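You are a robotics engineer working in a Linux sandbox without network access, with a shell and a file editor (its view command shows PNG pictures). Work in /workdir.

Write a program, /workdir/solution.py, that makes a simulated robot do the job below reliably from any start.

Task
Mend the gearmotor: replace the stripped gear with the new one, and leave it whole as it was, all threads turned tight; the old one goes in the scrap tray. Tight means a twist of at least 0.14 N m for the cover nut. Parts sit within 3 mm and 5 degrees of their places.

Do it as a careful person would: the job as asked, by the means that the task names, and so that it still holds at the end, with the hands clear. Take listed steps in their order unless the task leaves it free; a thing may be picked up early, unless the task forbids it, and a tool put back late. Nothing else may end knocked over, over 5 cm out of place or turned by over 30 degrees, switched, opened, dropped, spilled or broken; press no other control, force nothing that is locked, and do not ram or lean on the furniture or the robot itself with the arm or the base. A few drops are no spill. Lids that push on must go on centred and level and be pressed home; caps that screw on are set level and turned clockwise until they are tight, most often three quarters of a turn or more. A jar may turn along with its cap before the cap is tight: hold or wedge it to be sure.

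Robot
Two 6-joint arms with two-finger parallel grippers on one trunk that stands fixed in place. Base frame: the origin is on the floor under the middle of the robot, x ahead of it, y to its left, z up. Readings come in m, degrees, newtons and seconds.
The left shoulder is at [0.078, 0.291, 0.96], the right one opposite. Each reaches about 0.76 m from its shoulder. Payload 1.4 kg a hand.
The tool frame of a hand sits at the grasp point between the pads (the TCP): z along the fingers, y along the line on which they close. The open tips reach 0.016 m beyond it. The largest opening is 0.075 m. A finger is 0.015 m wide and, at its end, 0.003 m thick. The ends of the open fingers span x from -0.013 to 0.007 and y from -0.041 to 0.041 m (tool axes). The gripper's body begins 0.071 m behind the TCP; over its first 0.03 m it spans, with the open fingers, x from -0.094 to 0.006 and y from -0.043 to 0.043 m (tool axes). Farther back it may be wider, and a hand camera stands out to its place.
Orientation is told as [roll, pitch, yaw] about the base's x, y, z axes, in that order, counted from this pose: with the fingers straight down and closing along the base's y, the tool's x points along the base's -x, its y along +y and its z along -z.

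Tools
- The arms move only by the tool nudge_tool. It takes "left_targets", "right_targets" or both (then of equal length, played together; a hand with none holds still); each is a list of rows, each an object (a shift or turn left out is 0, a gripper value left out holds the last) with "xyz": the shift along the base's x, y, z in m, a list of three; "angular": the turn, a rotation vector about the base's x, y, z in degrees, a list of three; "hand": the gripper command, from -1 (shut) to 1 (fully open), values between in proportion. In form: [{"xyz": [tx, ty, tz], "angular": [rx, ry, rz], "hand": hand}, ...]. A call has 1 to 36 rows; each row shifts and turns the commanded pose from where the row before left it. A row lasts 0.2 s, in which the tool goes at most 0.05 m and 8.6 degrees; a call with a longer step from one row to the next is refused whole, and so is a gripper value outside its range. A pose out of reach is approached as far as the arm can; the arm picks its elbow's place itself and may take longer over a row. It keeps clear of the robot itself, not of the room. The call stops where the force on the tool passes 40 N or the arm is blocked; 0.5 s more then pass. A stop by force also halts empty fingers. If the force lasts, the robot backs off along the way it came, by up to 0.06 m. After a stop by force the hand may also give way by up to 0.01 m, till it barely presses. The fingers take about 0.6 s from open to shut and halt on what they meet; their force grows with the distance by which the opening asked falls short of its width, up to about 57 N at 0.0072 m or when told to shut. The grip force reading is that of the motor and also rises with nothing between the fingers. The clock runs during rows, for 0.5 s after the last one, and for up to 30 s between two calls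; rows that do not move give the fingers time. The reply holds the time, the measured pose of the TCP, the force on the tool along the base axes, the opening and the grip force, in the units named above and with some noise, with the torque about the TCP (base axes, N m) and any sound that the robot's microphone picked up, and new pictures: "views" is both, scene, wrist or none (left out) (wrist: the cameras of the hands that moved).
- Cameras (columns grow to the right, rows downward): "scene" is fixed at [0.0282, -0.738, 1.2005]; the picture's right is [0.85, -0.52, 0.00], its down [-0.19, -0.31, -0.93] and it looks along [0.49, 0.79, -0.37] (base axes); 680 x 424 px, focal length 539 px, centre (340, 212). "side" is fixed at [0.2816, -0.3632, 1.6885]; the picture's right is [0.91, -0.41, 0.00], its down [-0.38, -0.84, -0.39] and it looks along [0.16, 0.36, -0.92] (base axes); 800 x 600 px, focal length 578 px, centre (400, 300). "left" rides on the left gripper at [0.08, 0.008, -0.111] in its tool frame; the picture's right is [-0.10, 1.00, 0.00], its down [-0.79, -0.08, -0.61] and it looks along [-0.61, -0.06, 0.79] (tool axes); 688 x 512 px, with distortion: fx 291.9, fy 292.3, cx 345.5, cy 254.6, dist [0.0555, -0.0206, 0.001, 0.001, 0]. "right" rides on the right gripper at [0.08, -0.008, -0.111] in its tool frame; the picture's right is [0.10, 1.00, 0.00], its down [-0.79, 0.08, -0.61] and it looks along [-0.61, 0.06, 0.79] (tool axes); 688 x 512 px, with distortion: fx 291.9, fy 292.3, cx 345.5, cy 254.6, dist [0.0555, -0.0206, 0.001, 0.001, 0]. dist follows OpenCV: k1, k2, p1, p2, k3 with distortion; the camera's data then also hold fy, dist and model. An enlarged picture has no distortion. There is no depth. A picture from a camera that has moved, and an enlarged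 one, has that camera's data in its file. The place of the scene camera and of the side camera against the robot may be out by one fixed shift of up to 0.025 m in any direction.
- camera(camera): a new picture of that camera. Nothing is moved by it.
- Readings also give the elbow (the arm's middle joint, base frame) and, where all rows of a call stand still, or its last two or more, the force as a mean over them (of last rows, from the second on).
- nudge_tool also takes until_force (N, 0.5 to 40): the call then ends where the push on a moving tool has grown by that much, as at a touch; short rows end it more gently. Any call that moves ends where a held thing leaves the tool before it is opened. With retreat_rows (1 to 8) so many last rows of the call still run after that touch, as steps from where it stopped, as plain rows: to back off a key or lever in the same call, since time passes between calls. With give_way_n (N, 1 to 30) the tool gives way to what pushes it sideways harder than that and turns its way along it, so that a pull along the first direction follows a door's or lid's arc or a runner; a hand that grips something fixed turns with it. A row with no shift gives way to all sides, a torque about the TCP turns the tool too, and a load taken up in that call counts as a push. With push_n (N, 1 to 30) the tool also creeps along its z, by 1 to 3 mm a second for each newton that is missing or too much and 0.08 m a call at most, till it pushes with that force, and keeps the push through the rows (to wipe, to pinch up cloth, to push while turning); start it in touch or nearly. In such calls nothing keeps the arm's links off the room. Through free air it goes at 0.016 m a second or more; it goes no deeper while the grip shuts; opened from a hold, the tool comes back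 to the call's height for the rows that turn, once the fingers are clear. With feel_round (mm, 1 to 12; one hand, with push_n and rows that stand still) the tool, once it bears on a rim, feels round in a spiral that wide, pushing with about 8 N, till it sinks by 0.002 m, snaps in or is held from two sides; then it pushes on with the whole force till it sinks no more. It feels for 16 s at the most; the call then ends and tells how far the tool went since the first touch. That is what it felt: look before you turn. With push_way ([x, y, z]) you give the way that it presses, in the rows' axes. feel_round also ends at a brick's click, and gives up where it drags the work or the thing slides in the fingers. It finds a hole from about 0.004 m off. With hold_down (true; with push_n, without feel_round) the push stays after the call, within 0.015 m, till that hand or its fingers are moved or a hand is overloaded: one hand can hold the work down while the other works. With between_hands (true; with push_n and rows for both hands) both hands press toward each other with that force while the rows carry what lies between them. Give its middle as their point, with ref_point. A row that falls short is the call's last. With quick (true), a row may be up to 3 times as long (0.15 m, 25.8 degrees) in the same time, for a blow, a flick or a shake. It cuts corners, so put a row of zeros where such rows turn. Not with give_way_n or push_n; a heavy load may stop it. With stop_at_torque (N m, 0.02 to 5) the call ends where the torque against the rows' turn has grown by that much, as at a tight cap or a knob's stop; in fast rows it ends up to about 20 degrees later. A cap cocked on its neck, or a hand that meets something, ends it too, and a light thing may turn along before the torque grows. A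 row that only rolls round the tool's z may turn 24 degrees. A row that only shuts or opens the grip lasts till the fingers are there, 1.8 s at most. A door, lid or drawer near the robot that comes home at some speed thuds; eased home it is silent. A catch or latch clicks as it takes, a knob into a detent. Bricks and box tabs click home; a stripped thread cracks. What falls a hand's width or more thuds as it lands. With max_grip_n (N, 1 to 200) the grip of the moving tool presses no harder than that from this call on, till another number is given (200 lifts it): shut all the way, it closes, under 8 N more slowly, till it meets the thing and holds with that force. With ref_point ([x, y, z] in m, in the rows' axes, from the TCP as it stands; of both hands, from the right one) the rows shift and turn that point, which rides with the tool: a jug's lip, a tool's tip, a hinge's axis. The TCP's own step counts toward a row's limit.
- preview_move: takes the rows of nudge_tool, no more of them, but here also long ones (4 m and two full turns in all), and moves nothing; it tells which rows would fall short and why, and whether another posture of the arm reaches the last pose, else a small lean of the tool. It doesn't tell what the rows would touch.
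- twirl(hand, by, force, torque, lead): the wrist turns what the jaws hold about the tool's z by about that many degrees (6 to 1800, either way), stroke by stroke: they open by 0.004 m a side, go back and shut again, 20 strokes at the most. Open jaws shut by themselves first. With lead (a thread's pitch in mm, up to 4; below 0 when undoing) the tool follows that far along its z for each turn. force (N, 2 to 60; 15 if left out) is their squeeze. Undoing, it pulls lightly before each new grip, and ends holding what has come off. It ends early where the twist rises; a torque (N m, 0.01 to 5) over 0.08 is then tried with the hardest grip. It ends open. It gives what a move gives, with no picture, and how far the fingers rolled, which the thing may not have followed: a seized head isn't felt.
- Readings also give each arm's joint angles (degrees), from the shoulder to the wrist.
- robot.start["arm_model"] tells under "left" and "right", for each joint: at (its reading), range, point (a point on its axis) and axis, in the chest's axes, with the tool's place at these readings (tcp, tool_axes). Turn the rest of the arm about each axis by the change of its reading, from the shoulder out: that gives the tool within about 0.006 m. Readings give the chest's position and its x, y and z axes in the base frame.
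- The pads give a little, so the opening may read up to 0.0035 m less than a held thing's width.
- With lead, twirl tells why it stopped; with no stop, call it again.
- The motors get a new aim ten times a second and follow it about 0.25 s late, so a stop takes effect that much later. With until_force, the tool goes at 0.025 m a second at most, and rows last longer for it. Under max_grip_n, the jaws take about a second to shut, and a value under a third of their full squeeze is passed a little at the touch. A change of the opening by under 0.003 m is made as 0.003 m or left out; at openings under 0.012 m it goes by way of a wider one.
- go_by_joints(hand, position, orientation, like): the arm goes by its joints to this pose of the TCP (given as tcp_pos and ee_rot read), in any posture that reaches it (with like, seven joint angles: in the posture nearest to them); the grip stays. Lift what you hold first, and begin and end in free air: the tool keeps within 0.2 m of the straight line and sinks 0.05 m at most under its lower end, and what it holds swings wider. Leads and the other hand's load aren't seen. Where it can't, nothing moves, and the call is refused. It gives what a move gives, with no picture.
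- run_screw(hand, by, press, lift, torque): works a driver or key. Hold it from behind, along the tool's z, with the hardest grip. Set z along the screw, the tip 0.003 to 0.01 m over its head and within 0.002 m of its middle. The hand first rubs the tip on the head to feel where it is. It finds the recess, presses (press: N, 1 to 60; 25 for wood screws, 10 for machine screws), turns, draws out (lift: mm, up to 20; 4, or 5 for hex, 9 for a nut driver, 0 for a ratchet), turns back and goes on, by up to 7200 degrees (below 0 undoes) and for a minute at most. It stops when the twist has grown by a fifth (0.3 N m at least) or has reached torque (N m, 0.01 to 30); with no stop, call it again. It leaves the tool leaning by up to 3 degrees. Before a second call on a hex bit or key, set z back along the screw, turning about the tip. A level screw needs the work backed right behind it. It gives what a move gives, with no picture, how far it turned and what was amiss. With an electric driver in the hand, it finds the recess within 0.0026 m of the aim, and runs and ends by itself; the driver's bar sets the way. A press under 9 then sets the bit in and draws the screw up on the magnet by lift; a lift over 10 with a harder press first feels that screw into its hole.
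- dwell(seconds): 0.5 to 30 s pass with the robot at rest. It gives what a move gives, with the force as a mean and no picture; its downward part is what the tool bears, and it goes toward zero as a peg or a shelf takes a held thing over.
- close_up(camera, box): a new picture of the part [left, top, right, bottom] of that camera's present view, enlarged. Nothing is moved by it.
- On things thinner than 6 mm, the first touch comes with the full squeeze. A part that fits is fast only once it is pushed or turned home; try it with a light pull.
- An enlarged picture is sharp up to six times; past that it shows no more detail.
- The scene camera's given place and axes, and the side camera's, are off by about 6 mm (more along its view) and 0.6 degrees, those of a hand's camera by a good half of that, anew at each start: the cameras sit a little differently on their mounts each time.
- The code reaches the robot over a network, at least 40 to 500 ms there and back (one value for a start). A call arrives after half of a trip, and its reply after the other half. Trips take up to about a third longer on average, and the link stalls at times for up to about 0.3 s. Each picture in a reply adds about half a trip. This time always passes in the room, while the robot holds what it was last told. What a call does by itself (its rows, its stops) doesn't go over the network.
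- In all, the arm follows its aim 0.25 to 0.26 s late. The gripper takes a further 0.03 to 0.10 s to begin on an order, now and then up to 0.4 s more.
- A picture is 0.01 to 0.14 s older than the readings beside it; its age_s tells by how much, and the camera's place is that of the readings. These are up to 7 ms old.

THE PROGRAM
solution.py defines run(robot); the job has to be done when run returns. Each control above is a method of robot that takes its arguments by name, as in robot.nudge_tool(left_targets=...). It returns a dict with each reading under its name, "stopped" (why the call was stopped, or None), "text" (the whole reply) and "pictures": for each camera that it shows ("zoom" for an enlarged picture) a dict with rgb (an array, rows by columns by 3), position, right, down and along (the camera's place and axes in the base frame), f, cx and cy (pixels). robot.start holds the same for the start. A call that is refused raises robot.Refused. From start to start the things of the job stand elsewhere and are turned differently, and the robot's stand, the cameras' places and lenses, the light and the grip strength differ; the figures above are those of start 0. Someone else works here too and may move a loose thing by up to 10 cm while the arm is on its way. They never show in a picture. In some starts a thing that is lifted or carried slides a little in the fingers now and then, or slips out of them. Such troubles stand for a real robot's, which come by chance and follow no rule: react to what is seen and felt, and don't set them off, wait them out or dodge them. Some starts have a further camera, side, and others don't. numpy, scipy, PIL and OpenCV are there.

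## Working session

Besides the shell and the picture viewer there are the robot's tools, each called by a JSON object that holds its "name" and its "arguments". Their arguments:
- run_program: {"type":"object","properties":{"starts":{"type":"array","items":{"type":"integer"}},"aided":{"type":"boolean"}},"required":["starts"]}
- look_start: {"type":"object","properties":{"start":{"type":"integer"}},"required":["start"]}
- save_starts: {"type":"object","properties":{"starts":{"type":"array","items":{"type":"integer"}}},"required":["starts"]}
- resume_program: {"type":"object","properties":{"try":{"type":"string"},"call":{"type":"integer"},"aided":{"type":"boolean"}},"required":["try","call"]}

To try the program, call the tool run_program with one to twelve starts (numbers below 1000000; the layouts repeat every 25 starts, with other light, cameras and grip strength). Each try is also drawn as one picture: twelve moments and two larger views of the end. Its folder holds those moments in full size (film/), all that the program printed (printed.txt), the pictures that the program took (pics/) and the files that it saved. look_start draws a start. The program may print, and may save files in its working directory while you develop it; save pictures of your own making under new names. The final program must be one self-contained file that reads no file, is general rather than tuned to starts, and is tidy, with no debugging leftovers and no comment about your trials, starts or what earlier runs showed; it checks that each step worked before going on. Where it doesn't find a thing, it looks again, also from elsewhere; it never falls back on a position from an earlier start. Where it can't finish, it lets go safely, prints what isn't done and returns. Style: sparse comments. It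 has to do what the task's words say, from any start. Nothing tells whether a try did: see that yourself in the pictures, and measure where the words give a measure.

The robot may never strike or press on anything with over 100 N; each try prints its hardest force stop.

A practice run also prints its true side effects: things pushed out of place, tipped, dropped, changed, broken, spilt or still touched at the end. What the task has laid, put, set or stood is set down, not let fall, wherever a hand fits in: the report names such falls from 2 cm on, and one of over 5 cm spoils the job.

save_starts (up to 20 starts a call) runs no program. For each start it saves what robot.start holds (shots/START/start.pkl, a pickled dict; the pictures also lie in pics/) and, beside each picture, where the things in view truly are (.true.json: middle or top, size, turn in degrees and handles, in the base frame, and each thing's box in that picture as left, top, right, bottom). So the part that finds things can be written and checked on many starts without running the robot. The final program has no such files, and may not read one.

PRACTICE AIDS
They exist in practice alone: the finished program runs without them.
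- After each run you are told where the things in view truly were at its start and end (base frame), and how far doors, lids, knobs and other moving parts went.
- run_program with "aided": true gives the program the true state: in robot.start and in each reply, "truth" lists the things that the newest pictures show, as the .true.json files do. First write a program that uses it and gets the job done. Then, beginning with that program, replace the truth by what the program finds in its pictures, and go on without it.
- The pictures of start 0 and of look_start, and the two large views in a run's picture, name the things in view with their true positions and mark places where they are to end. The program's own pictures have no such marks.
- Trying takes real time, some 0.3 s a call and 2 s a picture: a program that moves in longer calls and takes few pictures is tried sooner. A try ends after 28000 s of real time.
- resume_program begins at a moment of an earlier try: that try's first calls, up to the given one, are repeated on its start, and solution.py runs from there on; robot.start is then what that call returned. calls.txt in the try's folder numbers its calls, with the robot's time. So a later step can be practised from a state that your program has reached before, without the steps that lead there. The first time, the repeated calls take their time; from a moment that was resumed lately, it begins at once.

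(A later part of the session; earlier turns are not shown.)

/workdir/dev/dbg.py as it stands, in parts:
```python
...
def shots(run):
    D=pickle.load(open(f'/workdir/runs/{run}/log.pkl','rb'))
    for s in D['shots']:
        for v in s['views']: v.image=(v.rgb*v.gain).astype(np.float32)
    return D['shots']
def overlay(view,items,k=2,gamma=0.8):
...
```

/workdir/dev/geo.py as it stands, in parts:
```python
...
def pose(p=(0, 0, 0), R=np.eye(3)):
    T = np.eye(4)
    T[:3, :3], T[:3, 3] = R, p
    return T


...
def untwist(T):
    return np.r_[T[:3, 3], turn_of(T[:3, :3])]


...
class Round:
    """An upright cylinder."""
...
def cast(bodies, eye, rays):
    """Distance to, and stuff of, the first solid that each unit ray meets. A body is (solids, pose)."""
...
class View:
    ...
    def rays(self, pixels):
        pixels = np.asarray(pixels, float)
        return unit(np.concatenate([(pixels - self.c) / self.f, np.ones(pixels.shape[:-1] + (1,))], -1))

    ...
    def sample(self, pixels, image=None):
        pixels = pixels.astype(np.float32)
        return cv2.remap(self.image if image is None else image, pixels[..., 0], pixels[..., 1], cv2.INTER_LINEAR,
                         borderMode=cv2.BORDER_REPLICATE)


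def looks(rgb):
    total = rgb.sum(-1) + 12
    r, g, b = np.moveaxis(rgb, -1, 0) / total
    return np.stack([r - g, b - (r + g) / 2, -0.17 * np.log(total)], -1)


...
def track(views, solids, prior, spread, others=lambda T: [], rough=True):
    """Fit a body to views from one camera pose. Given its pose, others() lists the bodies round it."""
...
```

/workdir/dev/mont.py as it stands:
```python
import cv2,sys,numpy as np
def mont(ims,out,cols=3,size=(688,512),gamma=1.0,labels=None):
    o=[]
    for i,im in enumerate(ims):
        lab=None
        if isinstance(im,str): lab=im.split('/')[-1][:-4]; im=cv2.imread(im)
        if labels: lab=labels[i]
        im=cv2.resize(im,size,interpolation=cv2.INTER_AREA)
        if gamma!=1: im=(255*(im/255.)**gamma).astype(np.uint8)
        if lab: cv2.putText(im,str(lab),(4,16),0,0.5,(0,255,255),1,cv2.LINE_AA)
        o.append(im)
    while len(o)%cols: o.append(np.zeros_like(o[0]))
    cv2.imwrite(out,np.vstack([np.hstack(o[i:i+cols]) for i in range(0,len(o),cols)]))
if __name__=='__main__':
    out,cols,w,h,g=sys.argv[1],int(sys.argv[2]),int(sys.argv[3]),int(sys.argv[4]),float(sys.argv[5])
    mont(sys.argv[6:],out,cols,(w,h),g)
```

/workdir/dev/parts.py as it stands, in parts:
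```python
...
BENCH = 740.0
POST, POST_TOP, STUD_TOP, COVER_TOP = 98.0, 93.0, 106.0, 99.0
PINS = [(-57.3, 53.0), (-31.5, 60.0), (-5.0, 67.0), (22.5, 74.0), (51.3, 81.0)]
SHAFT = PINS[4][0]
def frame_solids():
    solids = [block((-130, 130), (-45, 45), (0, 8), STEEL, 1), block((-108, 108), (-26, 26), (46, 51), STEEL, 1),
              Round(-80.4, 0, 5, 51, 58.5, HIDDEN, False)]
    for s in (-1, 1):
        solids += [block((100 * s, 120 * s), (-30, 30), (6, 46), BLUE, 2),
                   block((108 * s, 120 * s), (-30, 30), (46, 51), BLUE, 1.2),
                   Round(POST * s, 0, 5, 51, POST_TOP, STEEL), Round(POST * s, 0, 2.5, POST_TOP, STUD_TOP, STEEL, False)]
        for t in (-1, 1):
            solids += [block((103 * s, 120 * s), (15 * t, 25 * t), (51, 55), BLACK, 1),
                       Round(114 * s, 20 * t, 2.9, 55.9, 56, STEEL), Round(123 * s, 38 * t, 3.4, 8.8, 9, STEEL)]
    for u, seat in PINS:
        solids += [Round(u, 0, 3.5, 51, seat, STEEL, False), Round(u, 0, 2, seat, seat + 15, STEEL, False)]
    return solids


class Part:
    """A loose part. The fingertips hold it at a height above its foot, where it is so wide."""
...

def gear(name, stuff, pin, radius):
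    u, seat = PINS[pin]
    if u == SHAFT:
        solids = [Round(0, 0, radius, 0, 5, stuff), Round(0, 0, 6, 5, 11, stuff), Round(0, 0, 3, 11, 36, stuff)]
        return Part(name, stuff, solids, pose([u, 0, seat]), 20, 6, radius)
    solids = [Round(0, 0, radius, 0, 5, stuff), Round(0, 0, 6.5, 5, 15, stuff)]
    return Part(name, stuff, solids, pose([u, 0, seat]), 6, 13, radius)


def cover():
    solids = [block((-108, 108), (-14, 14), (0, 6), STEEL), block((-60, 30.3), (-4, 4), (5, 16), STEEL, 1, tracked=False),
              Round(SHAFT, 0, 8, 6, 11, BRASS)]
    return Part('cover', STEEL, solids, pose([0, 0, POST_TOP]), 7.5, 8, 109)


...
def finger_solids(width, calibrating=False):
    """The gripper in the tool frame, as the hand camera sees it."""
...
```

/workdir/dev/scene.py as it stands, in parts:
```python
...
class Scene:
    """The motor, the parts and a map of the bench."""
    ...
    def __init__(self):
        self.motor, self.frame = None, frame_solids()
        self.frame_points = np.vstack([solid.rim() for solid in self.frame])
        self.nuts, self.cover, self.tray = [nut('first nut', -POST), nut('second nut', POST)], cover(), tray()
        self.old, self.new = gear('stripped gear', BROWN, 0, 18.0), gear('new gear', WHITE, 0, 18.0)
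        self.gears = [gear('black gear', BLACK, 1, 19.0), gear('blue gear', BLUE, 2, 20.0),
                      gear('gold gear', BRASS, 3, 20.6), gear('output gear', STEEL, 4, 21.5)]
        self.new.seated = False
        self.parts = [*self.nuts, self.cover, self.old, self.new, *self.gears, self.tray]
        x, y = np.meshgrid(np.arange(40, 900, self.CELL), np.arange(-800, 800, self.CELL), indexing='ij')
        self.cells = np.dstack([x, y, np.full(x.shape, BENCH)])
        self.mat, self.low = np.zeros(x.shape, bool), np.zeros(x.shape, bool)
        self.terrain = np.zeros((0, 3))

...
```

View /tmp/m1.png

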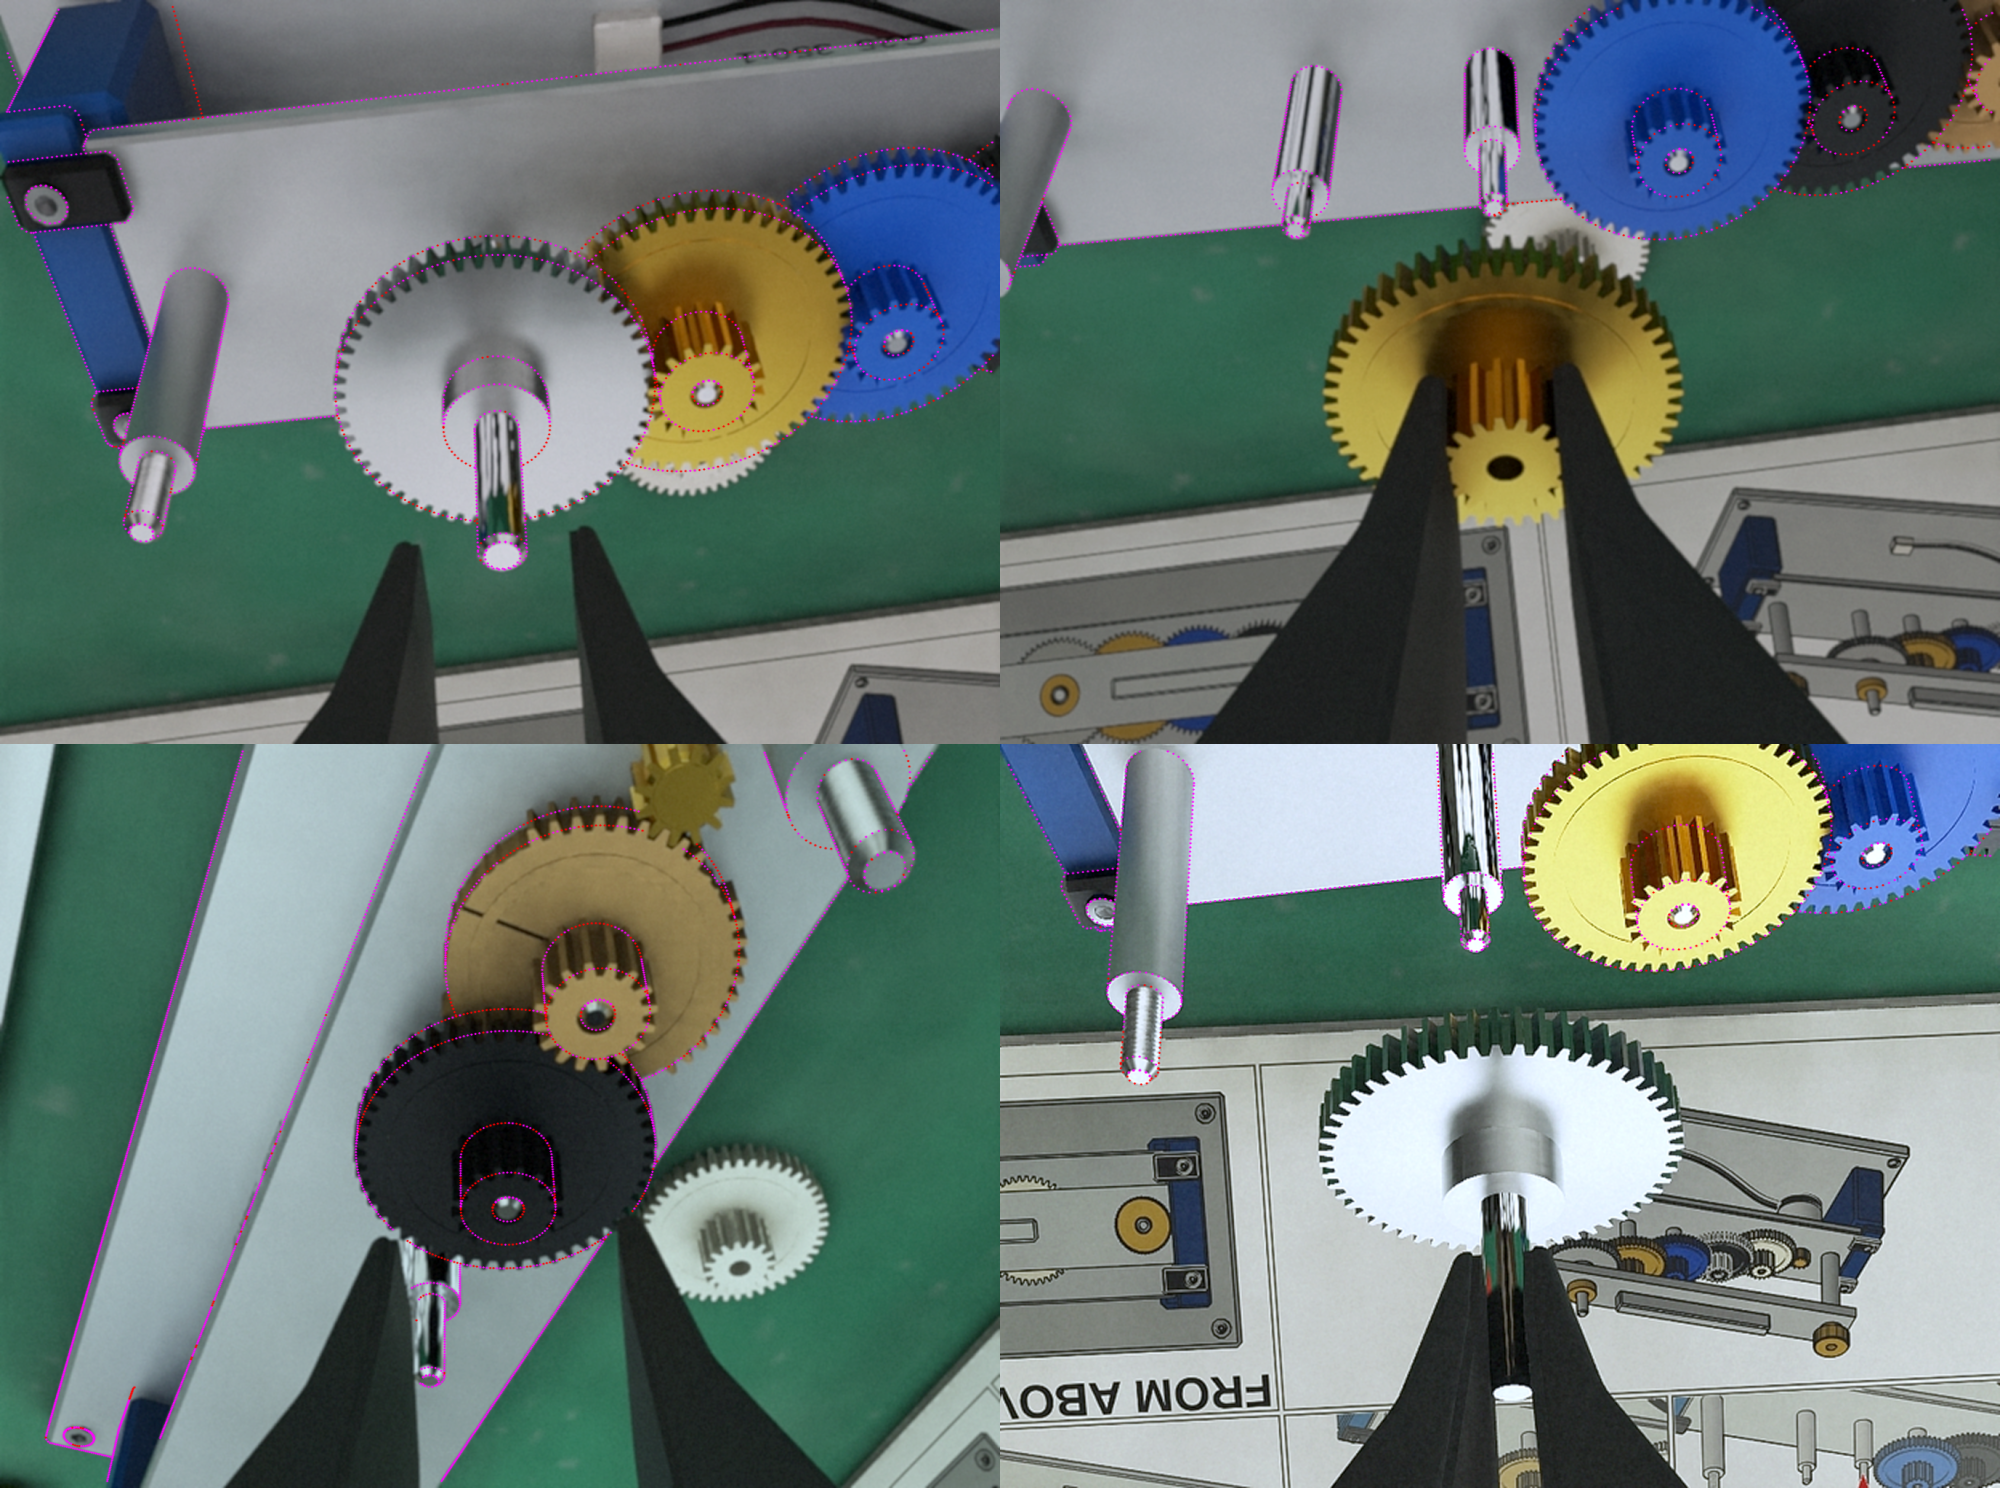

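```bash
cd /workdir/dev; python3 - <<'E'
import re
s=open('parts.py').read()
s=s.replace("POST, POST_TOP, STUD_TOP, COVER_TOP = 98.0, 93.0, 106.0, 99.0","POST, POST_TOP, STUD_TOP, COVER_TOP, SHAFT_TOP = 98.0, 93.0, 106.7, 99.0, 117.0")
s=s.replace("PINS = [(-57.3, 53.0), (-31.5, 60.0), (-5.0, 67.0), (22.5, 74.0), (51.3, 81.0)]","PINS = [(-57.3, 53.0, 68.0), (-31.4, 60.0, 75.0), (-4.9, 67.0, 82.0), (22.5, 74.0, 89.0), (51.3, 81.0, 90.0)]")
s=s.replace("""Round(POST * s, 0, 2.5, POST_TOP, STUD_TOP, STEEL, False)]""","""Round(POST * s, 0, 2.5, POST_TOP, STUD_TOP - 1.5, STEEL)]""")
s=s.replace("""    for u, seat in PINS:
        solids += [Round(u, 0, 3.5, 51, seat, STEEL, False), Round(u, 0, 2, seat, seat + 15, STEEL, False)]""","""    for u, seat, top in PINS:
        solids += [Round(u, 0, 4.1, 51, seat, STEEL), Round(u, 0, 2, seat, top - 0.7, STEEL)]""")
a=s.index("def gear("); b=s.index("def cover(")
s=s[:a]+'''def gear(name, stuff, pin, radius, pinion=12.0):
    u, seat, top = PINS[pin]
    if u == SHAFT:
        solids = [Round(0, 0, radius, 0, 5, stuff), Round(0, 0, 7.1, 5, 11, stuff), Round(0, 0, 3, 11, 35.3, stuff),
                  Round(0, 0, 2.2, 35.9, 36, stuff)]
        return Part(name, stuff, solids, pose([u, 0, seat]), 20, 6, radius)
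    solids = [Round(0, 0, radius, 0, 5, stuff), Round(0, 0, pinion / 2 + 1, 5, 14.9, stuff, False), Round(0, 0, 2.2, 14.9, 15, BLACK)]
    return Part(name, stuff, solids, pose([u, 0, seat]), 6, pinion, radius)


'''+s[b:]
open('parts.py','w').write(s)
s=open('scene.py').read()
s=s.replace("BROWN, 0, 18.0), gear('new gear', WHITE, 0, 18.0)","BROWN, 0, 17.9), gear('new gear', WHITE, 0, 17.9)").replace("BLACK, 1, 19.0), gear('blue gear', BLUE, 2, 20.0)","BLACK, 1, 19.7), gear('blue gear', BLUE, 2, 20.6)").replace("BRASS, 3, 20.6), gear('output gear', STEEL, 4, 21.5)","BRASS, 3, 21.4, 14.0), gear('output gear', STEEL, 4, 22.2)")
open('scene.py','w').write(s)
E
cat > t_held.py <<'E'
from dbg import *
S=shots('010_start6')+shots('010_start23')
sc=Scene(); P={p.name:p for p in sc.parts}
out=[];labs=[]
for i,s in enumerate(S):
    kind,name=s['tag'].split(' ',1) if ' ' in s['tag'] else (s['tag'],None)
    if name is None: continue
    p=P[name]; hand=[(finger_solids(s['views'][0].width),inv(s['camera']))]
    M=inv(s['eye'])@s['motor']
    def bodies(M,but=None): return [(P[n].solids,M@P[n].home if st else inv(s['eye'])@W) for n,(st,W) in s['parts'].items() if W is not None and n!=but]
    held=[(p.solids,inv(s['camera'])@s['hold'])] if s['held'] else []
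    M,_,mm=track(s['views'],sc.frame,M,np.diag([2,2,2,.7,.7,.7])**2,lambda T:hand+held+bodies(T))
    st,W=s['parts'][name]
    prior=held[0][1] if held else M@p.home if st else inv(s['eye'])@W
    oth=hand+[(sc.frame,M)]+bodies(M,name)
    T,info,met=track(s['views'][::-1],p.solids,prior,np.diag([3,3,3,4,4,.01 if name!='cover' else 3])**2,lambda T:oth)
    v=s['views'][1]
    # colour
    g=np.mgrid[0:v.size[0]:6,0:v.size[1]:6].reshape(2,-1).T.astype(float); r=v.rays(g)
    d,stf=cast([(p.solids,T)],np.zeros(3),r); d2,_=cast(oth,np.zeros(3),r); k=(d<d2)&(stf==p.stuff)
    c=looks(v.sample(g[k][None]))[0]
    print(i,f'{s["tag"]:24s} mm {mm:.2f} met {met:.2f} d',untwist(inv(prior)@T)[:5],'sd',np.sqrt(np.diag(np.linalg.inv(info)))[:5],'col',np.percentile(c,[20,50,80],axis=0).T.ravel())
    if i in (1,3,10,12,15,17,20,30,32,42+9,42+27,42+35): out.append(overlay(v,[(p.solids,T,oth)],1)); labs.append(s['tag'])
mont(out,'/tmp/m1.png',3,(620,461),labels=labs)
E
python3 t_held.py
```

```text
0 at first nut             mm 0.86 met 0.78 d [ 0.07 -0.16  0.29 -5.6  -0.  ] sd [0.12 0.36 0.37 0.52 0.6 ] col [ 0.05  0.1   0.11 -0.32 -0.3  -0.28 -0.84 -0.75 -0.72]
1 lifted first nut         mm 0.84 met 0.70 d [ 0.18  0.12 -3.02  0.42 -0.76] sd [0.44 0.23 0.57 0.91 0.7 ] col [ 0.04  0.1   0.12 -0.31 -0.28 -0.24 -0.78 -0.68 -0.63]
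2 carrying first nut       mm 0.83 met 0.87 d [ 0.3   0.22 -2.76  0.62 -0.55] sd [0.43 0.23 0.56 0.86 0.67] col [-0.16  0.09  0.1  -0.32 -0.3  -0.28 -0.8  -0.76 -0.74]
3 parked first nut         mm 0.80 met 0.91 d [ 3.57  0.36  2.02 -0.04 -0.18] sd [0.37 0.2  0.61 0.81 0.76] col [-0.04  0.1   0.11 -0.32 -0.31 -0.28 -0.93 -0.9  -0.77]
4 at second nut            mm 0.83 met 0.88 d [ 0.17  1.25 -0.88 -0.09 -0.4 ] sd [0.2  0.39 0.37 0.51 0.53] col [ 0.02  0.03  0.05 -0.31 -0.27 -0.25 -1.01 -1.   -0.81]
5 lifted second nut        mm 0.87 met 0.72 d [-2.57 -2.47  0.36 -2.76 -1.73] sd [0.65 0.21 0.55 0.86 0.62] col [-0.09  0.08  0.1  -0.33 -0.3  -0.28 -0.77 -0.72 -0.67]
6 carrying second nut      mm 0.80 met 0.89 d [-3.76 -2.02 -0.31  0.38  1.48] sd [0.61 0.2  0.57 0.86 0.57] col [-0.14  0.04  0.07 -0.3  -0.28 -0.26 -1.01 -0.97 -0.75]
7 parked second nut        mm 0.82 met 0.79 d [-0.32 -2.45  0.49  0.29 -3.2 ] sd [0.52 0.14 0.53 0.71 0.65] col [-0.19  0.05  0.06 -0.3  -0.29 -0.27 -1.01 -1.   -0.73]
8 over cover               mm 0.94 met 0.93 d [-2.4   0.54  1.29  0.44  0.52] sd [0.25 0.09 0.49 0.88 0.83] col [-0.04 -0.03 -0.03  0.02  0.02  0.03 -1.03 -0.99 -0.97]
9 gripped cover            mm 0.97 met 0.94 d [-1.14  0.2   1.49  0.87  0.37] sd [0.22 0.08 0.38 0.96 0.68] col [-0.04 -0.03 -0.03  0.02  0.02  0.03 -1.02 -0.99 -0.94]
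10 lifted cover             mm 0.89 met 0.91 d [-0.34  0.05  0.92  1.38  0.37] sd [0.23 0.08 0.4  0.97 0.69] col [-0.04 -0.03 -0.03  0.02  0.02  0.03 -1.03 -1.01 -0.95]
11 carrying cover           mm 0.89 met 0.99 d [-0.18 -0.05  0.86 -0.2  -0.09] sd [0.11 0.05 0.31 0.43 0.42] col [-0.03 -0.02 -0.02  0.02  0.02  0.02 -1.05 -1.01 -0.95]
12 parked cover             mm 0.96 met 1.00 d [-0.38  0.98  1.59  0.16 -0.32] sd [0.23 0.08 0.41 0.78 0.68] col [-0.02 -0.02 -0.02  0.02  0.02  0.02 -1.05 -1.01 -0.97]
13 over output gear         mm 0.75 met 0.67 d [ 0.05 -0.23  0.72  0.   -0.02] sd [0.04 0.14 0.2  0.17 0.13] col [-0.02 -0.01 -0.01  0.01  0.02  0.02 -1.08 -1.03 -0.95]
14 gripped output gear      mm 0.72 met 0.61 d [ 0.2  -0.4   0.68  0.35  0.1 ] sd [0.04 0.14 0.18 0.22 0.26] col [-0.01 -0.    0.    0.01  0.02  0.02 -1.08 -1.01 -0.89]
15 lifted output gear       mm 0.86 met 0.59 d [ 0.15 -0.19  0.73 -0.06  0.15] sd [0.04 0.15 0.18 0.23 0.26] col [-0.02 -0.01 -0.    0.01  0.02  0.02 -1.05 -0.98 -0.85]
16 carrying output gear     mm 0.53 met 0.37 d [ 0.17  0.62  1.01 -9.88  1.67] sd [0.05 0.27 0.22 0.29 0.26] col [-0.02 -0.01 -0.    0.01  0.02  0.02 -1.05 -0.98 -0.88]
17 parked output gear       mm 0.58 met 0.46 d [ 0.06  0.97  1.13 -5.41  0.53] sd [0.05 0.21 0.25 0.22 0.17] col [-0.01 -0.    0.    0.01  0.01  0.02 -1.07 -1.02 -0.97]
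18 over gold gear           mm 0.73 met 0.63 d [ 0.1  -0.06  0.54 -0.33 -0.12] sd [0.05 0.21 0.26 0.29 0.34] col [ 0.05  0.07  0.14 -0.34 -0.28 -0.26 -1.05 -1.01 -0.9 ]
19 gripped gold gear        mm 0.74 met 0.63 d [ 0.42 -0.22  0.46 -0.12 -0.28] sd [0.06 0.19 0.21 0.27 0.32] col [ 0.05  0.1   0.18 -0.37 -0.3  -0.26 -1.   -0.88 -0.75]
20 lifted gold gear         mm 0.84 met 0.53 d [-0.06 -0.73  1.33 -5.45 -0.3 ] sd [0.05 0.21 0.19 0.26 0.32] col [ 0.04  0.09  0.19 -0.38 -0.29 -0.26 -1.   -0.88 -0.75]
21 carrying gold gear       mm 0.71 met 0.66 d [-0.04 -0.43  1.04 -0.85 -0.3 ] sd [0.05 0.17 0.19 0.27 0.29] col [ 0.05  0.09  0.17 -0.36 -0.3  -0.27 -0.97 -0.84 -0.73]
22 parked gold gear         mm 0.83 met 0.72 d [-1.52 -0.7   1.74 -0.85 -0.41] sd [0.05 0.2  0.26 0.29 0.32] col [ 0.06  0.08  0.13 -0.35 -0.3  -0.28 -1.   -0.96 -0.85]
23 over blue gear           mm 0.85 met 0.73 d [ 0.68 -0.32  0.78 -0.12  0.22] sd [0.17 0.12 0.25 0.32 0.31] col [-0.18 -0.16 -0.15  0.44  0.46  0.5  -0.94 -0.93 -0.87]
24 gripped blue gear        mm 0.86 met 0.49 d [ 0.63 -0.19  1.18 -1.56 -2.46] sd [0.2  0.14 0.23 0.36 0.33] col [-0.18 -0.17 -0.15  0.43  0.47  0.51 -0.95 -0.93 -0.84]
25 lifted blue gear         mm 0.83 met 0.62 d [0.64 0.04 0.61 1.83 1.83] sd [0.16 0.11 0.23 0.38 0.34] col [-0.18 -0.17 -0.15  0.44  0.48  0.52 -0.93 -0.91 -0.81]
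26 carrying blue gear       mm 0.61 met 0.57 d [ 0.66 -0.07  0.82 -1.5  -2.92] sd [0.18 0.12 0.21 0.33 0.31] col [-0.18 -0.16 -0.13  0.41  0.48  0.53 -0.92 -0.9  -0.81]
27 parked blue gear         mm 0.66 met 0.69 d [ 0.81 -0.39  1.83 -0.09 -0.62] sd [0.19 0.13 0.3  0.38 0.36] col [-0.17 -0.14 -0.12  0.37  0.41  0.49 -0.94 -0.93 -0.85]
28 over black gear          mm 0.82 met 0.66 d [-0.63 -0.46  0.12 -1.87  1.98] sd [0.23 0.12 0.28 0.36 0.33] col [-0.07 -0.05 -0.04  0.02  0.04  0.05 -0.75 -0.73 -0.66]
29 gripped black gear       mm 0.83 met 0.61 d [-0.72 -0.1   0.3  -0.75  1.58] sd [0.2  0.1  0.22 0.34 0.32] col [-0.06 -0.05 -0.02  0.01  0.03  0.05 -0.72 -0.67 -0.59]
30 lifted black gear        mm 0.84 met 0.56 d [-0.52 -0.03  1.09 -1.87  4.8 ] sd [0.21 0.11 0.21 0.33 0.32] col [-0.08 -0.06 -0.04  0.01  0.03  0.05 -0.7  -0.65 -0.57]
31 carrying black gear      mm 0.60 met 0.59 d [-0.6  -0.11  1.25 -2.13  4.86] sd [0.21 0.11 0.21 0.33 0.34] col [-0.05 -0.03 -0.01  0.02  0.03  0.04 -0.8  -0.72 -0.6 ]
32 parked black gear        mm 0.57 met 0.74 d [-0.5   0.26  2.01  0.7   0.54] sd [0.2  0.1  0.29 0.36 0.33] col [-0.05 -0.02 -0.01  0.01  0.02  0.03 -0.81 -0.77 -0.64]
33 over stripped gear       mm 0.86 met 0.60 d [-2.11 -0.47  2.67 -2.65  1.36] sd [0.23 0.13 0.3  0.4  0.38] col [ 0.08  0.08  0.09 -0.2  -0.18 -0.17 -0.96 -0.95 -0.85]
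34 gripped stripped gear    mm 0.84 met 0.59 d [-2.29 -0.26  2.74 -0.77  1.72] sd [0.22 0.12 0.27 0.45 0.45] col [ 0.07  0.08  0.09 -0.2  -0.18 -0.17 -0.91 -0.86 -0.73]
35 lifted stripped gear     mm 0.85 met 0.55 d [-1.01  0.14  2.25  2.12  0.57] sd [0.26 0.11 0.32 0.46 0.49] col [ 0.07  0.07  0.09 -0.2  -0.18 -0.17 -0.93 -0.89 -0.76]
36 carrying stripped gear   mm 0.68 met 0.60 d [-2.35 -0.15  3.4   1.88  2.2 ] sd [0.23 0.11 0.31 0.5  0.51] col [ 0.11  0.12  0.13 -0.21 -0.2  -0.18 -0.93 -0.89 -0.77]
37 parked stripped gear     mm 0.68 met 0.59 d [-2.63 -0.06  3.49 -0.49  3.04] sd [0.26 0.14 0.35 0.49 0.41] col [ 0.11  0.11  0.12 -0.21 -0.2  -0.19 -0.95 -0.93 -0.83]
42 at first nut             mm 0.89 met 0.87 d [ 0.24  0.77 -0.17 -0.34  0.11] sd [0.2  0.35 0.36 0.5  0.53] col [-0.02  0.02  0.05 -0.31 -0.26 -0.22 -1.07 -1.04 -0.81]
43 lifted first nut         mm 0.90 met 0.81 d [-0.35 -1.61 -0.52  0.69 -3.32] sd [0.59 0.19 0.5  0.8  0.5 ] col [-0.03  0.07  0.08 -0.33 -0.3  -0.28 -0.86 -0.8  -0.76]
44 carrying first nut       mm 0.79 met 0.82 d [-0.17 -1.7  -0.29  0.13 -3.39] sd [0.58 0.2  0.5  0.84 0.5 ] col [-0.18  0.    0.04 -0.3  -0.26 -0.22 -1.07 -1.03 -0.78]
45 parked first nut         mm 0.78 met 0.90 d [-2.91 -1.62 -0.88  0.08  0.61] sd [0.48 0.15 0.54 0.72 0.65] col [-0.19  0.    0.01 -0.28 -0.22 -0.2  -1.06 -1.05 -0.76]
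46 at second nut            mm 0.79 met 0.74 d [-0.2   0.88  0.43 -0.6  -0.32] sd [0.24 0.37 0.32 0.44 0.46] col [-0.01  0.01  0.03 -0.33 -0.17 -0.16 -1.11 -1.06 -0.82]
47 lifted second nut        mm 0.90 met 0.80 d [ 3.68 -2.77 -0.12  2.9  -2.65] sd [0.53 0.26 0.38 0.63 0.45] col [ 0.04  0.06  0.09 -0.33 -0.27 -0.25 -1.04 -0.93 -0.82]
48 carrying second nut      mm 0.69 met 0.91 d [ 2.2  -3.52 -1.19  0.86 -0.31] sd [0.52 0.26 0.4  0.63 0.43] col [-0.02  0.04  0.06 -0.33 -0.26 -0.23 -1.07 -1.01 -0.82]
49 parked second nut        mm 0.65 met 0.87 d [ 2.95 -3.32 -0.26  0.47 -0.4 ] sd [0.51 0.23 0.49 0.66 0.57] col [-0.17  0.02  0.04 -0.32 -0.24 -0.22 -1.12 -1.1  -0.81]
50 over cover               mm 0.91 met 0.89 d [-1.   -0.01 -0.1   0.04 -0.27] sd [0.47 0.05 0.14 0.49 0.17] col [-0.01 -0.01 -0.    0.01  0.02  0.03 -1.03 -1.02 -0.99]
51 gripped cover            mm 0.95 met 0.95 d [-0.38  0.21  0.52 -0.05 -0.09] sd [0.65 0.13 0.24 1.81 0.16] col [-0.01 -0.01 -0.    0.01  0.02  0.03 -1.03 -1.   -0.97]
52 lifted cover             mm 0.95 met 0.78 d [ 0.07  0.31  0.51 -0.34  0.02] sd [0.73 0.12 0.21 1.68 0.18] col [-0.01 -0.01 -0.    0.01  0.02  0.03 -1.02 -1.   -0.97]
53 carrying cover           mm 0.88 met 1.00 d [-0.46  0.31  0.45 -0.43 -0.12] sd [0.86 0.23 0.41 3.33 0.13] col [-0.02 -0.01 -0.01  0.02  0.03  0.03 -1.02 -1.   -0.97]
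54 parked cover             mm 0.95 met 0.99 d [ 0.58  1.2   0.35 -0.15  0.14] sd [0.35 0.06 0.16 0.5  0.16] col [-0.02 -0.02 -0.01  0.01  0.02  0.02 -1.   -0.98 -0.95]
55 over output gear         mm 0.82 met 0.54 d [ 0.02 -0.41  0.48  0.03  0.02] sd [0.05 0.18 0.18 0.29 0.16] col [-0.04 -0.03 -0.03  0.01  0.04  0.05 -1.09 -1.09 -0.86]
56 gripped output gear      mm 0.78 met 0.48 d [ 0.45 -0.37  0.81 -0.57 -1.46] sd [0.06 0.26 0.18 0.31 0.27] col [-0.04 -0.03 -0.03  0.    0.03  0.04 -1.1  -1.07 -0.83]
57 lifted output gear       mm 0.85 met 0.24 d [ 0.01 -0.4   6.66  3.59  1.99] sd [0.11 0.3  0.24 0.35 0.48] col [-0.02 -0.02 -0.02  0.    0.04  0.05 -1.13 -1.11 -0.97]
58 carrying output gear     mm 0.73 met 0.49 d [ 0.29 -0.69  0.84 -2.83  0.1 ] sd [0.04 0.28 0.16 0.19 0.18] col [-0.04 -0.03 -0.03 -0.    0.04  0.04 -1.12 -1.11 -0.84]
59 parked output gear       mm 0.79 met 0.42 d [ 1.92  2.73  0.74 -6.83  0.91] sd [0.05 0.26 0.18 0.19 0.16] col [-0.04 -0.03 -0.03  0.02  0.05  0.05 -1.12 -1.11 -1.  ]
60 over gold gear           mm 0.81 met 0.65 d [-0.23 -0.36  0.11 -3.09 -0.57] sd [0.08 0.35 0.2  0.26 0.24] col [-0.    0.02  0.17 -0.39 -0.24 -0.2  -1.06 -0.98 -0.77]
61 gripped gold gear        mm 0.80 met 0.72 d [-0.55 -0.66  0.56 -3.07 -0.1 ] sd [0.06 0.3  0.15 0.23 0.18] col [ 0.01  0.05  0.19 -0.4  -0.27 -0.22 -1.04 -0.89 -0.75]
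62 lifted gold gear         mm 0.88 met 0.70 d [-0.51 -0.69  0.37 -3.41 -0.06] sd [0.05 0.25 0.12 0.23 0.17] col [-0.01  0.03  0.21 -0.39 -0.27 -0.16 -1.06 -0.86 -0.74]
63 carrying gold gear       mm 0.67 met 0.74 d [-0.51 -0.47  0.29 -3.49  0.2 ] sd [0.04 0.24 0.12 0.22 0.17] col [-0.01  0.05  0.2  -0.39 -0.27 -0.18 -1.06 -0.86 -0.73]
64 parked gold gear         mm 0.73 met 0.76 d [-0.08 -0.    1.44 -0.82 -0.07] sd [0.04 0.24 0.18 0.22 0.21] col [-0.04 -0.02  0.07 -0.36 -0.2  -0.18 -1.08 -1.06 -0.77]
65 over blue gear           mm 0.88 met 0.73 d [ 0.26 -0.5   0.56 -0.29  0.03] sd [0.06 0.27 0.25 0.25 0.3 ] col [-0.16 -0.09 -0.08  0.26  0.28  0.53 -1.04 -1.02 -0.9 ]
66 gripped blue gear        mm 0.82 met 0.66 d [ 0.53 -0.34  0.68 -0.39  0.  ] sd [0.05 0.23 0.19 0.36 0.26] col [-0.18 -0.12 -0.08  0.25  0.39  0.54 -1.03 -0.96 -0.88]
67 lifted blue gear         mm 0.91 met 0.68 d [ 0.17 -0.41  0.52 -1.03  0.37] sd [0.04 0.22 0.18 0.34 0.25] col [-0.18 -0.13 -0.08  0.23  0.4   0.54 -1.01 -0.91 -0.84]
68 carrying blue gear       mm 0.86 met 0.65 d [ 0.17 -0.78  1.02 -4.66  0.62] sd [0.04 0.23 0.17 0.32 0.23] col [-0.18 -0.14 -0.09  0.23  0.38  0.53 -1.   -0.93 -0.84]
69 parked blue gear         mm 0.86 met 0.65 d [ 2.    0.58  2.66 -0.08 -0.46] sd [0.05 0.23 0.26 0.28 0.32] col [-0.17 -0.11 -0.1   0.28  0.3   0.51 -1.01 -0.99 -0.86]
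70 over black gear          mm 0.93 met 0.77 d [-1.58 -0.37  1.16 -0.49  2.65] sd [0.25 0.07 0.21 0.27 0.28] col [-0.03 -0.01  0.01  0.    0.03  0.04 -0.84 -0.78 -0.69]
71 gripped black gear       mm 0.95 met 0.78 d [-1.05 -0.35  0.69 -0.44  1.42] sd [0.23 0.06 0.17 0.25 0.42] col [-0.03 -0.02  0.   -0.01  0.02  0.04 -0.84 -0.75 -0.66]
72 lifted black gear        mm 0.93 met 0.71 d [-0.99 -0.34  0.9   0.01  4.55] sd [0.24 0.06 0.17 0.25 0.34] col [-0.06 -0.03 -0.01  0.    0.03  0.05 -0.8  -0.72 -0.63]
73 carrying black gear      mm 0.74 met 0.67 d [-1.22 -0.33  1.03 -0.31  4.55] sd [0.25 0.07 0.17 0.25 0.35] col [-0.07 -0.03 -0.02  0.01  0.03  0.04 -0.94 -0.76 -0.62]
74 parked black gear        mm 0.74 met 0.75 d [ 2.82  0.44  2.98 -0.1   0.29] sd [0.22 0.06 0.24 0.3  0.28] col [-0.07 -0.03 -0.03  0.02  0.03  0.04 -0.91 -0.85 -0.62]
75 over stripped gear       mm 0.92 met 0.63 d [-2.51 -0.82  3.21 -1.73 -1.86] sd [0.26 0.14 0.28 0.36 0.35] col [ 0.1   0.11  0.12 -0.21 -0.19 -0.18 -1.01 -0.98 -0.9 ]
76 gripped stripped gear    mm 0.89 met 0.63 d [-1.96 -0.33  2.92  0.7  -0.93] sd [0.27 0.13 0.25 0.37 0.49] col [ 0.1   0.11  0.13 -0.21 -0.19 -0.17 -0.97 -0.94 -0.83]
77 lifted stripped gear     mm 0.92 met 0.60 d [-2.76 -0.55  3.02 -0.46  1.1 ] sd [0.24 0.13 0.23 0.34 0.46] col [ 0.09  0.1   0.12 -0.21 -0.19 -0.17 -0.97 -0.93 -0.83]
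78 carrying stripped gear   mm 0.73 met 0.67 d [-2.73 -0.44  2.98  0.4   2.  ] sd [0.24 0.12 0.22 0.34 0.44] col [ 0.07  0.09  0.12 -0.22 -0.18 -0.15 -0.96 -0.91 -0.8 ]
79 parked stripped gear     mm 0.74 met 0.62 d [-0.92 -0.22  4.05 -2.34  1.01] sd [0.24 0.15 0.29 0.37 0.34] col [ 0.07  0.08  0.09 -0.2  -0.17 -0.15 -1.   -0.97 -0.83]
```

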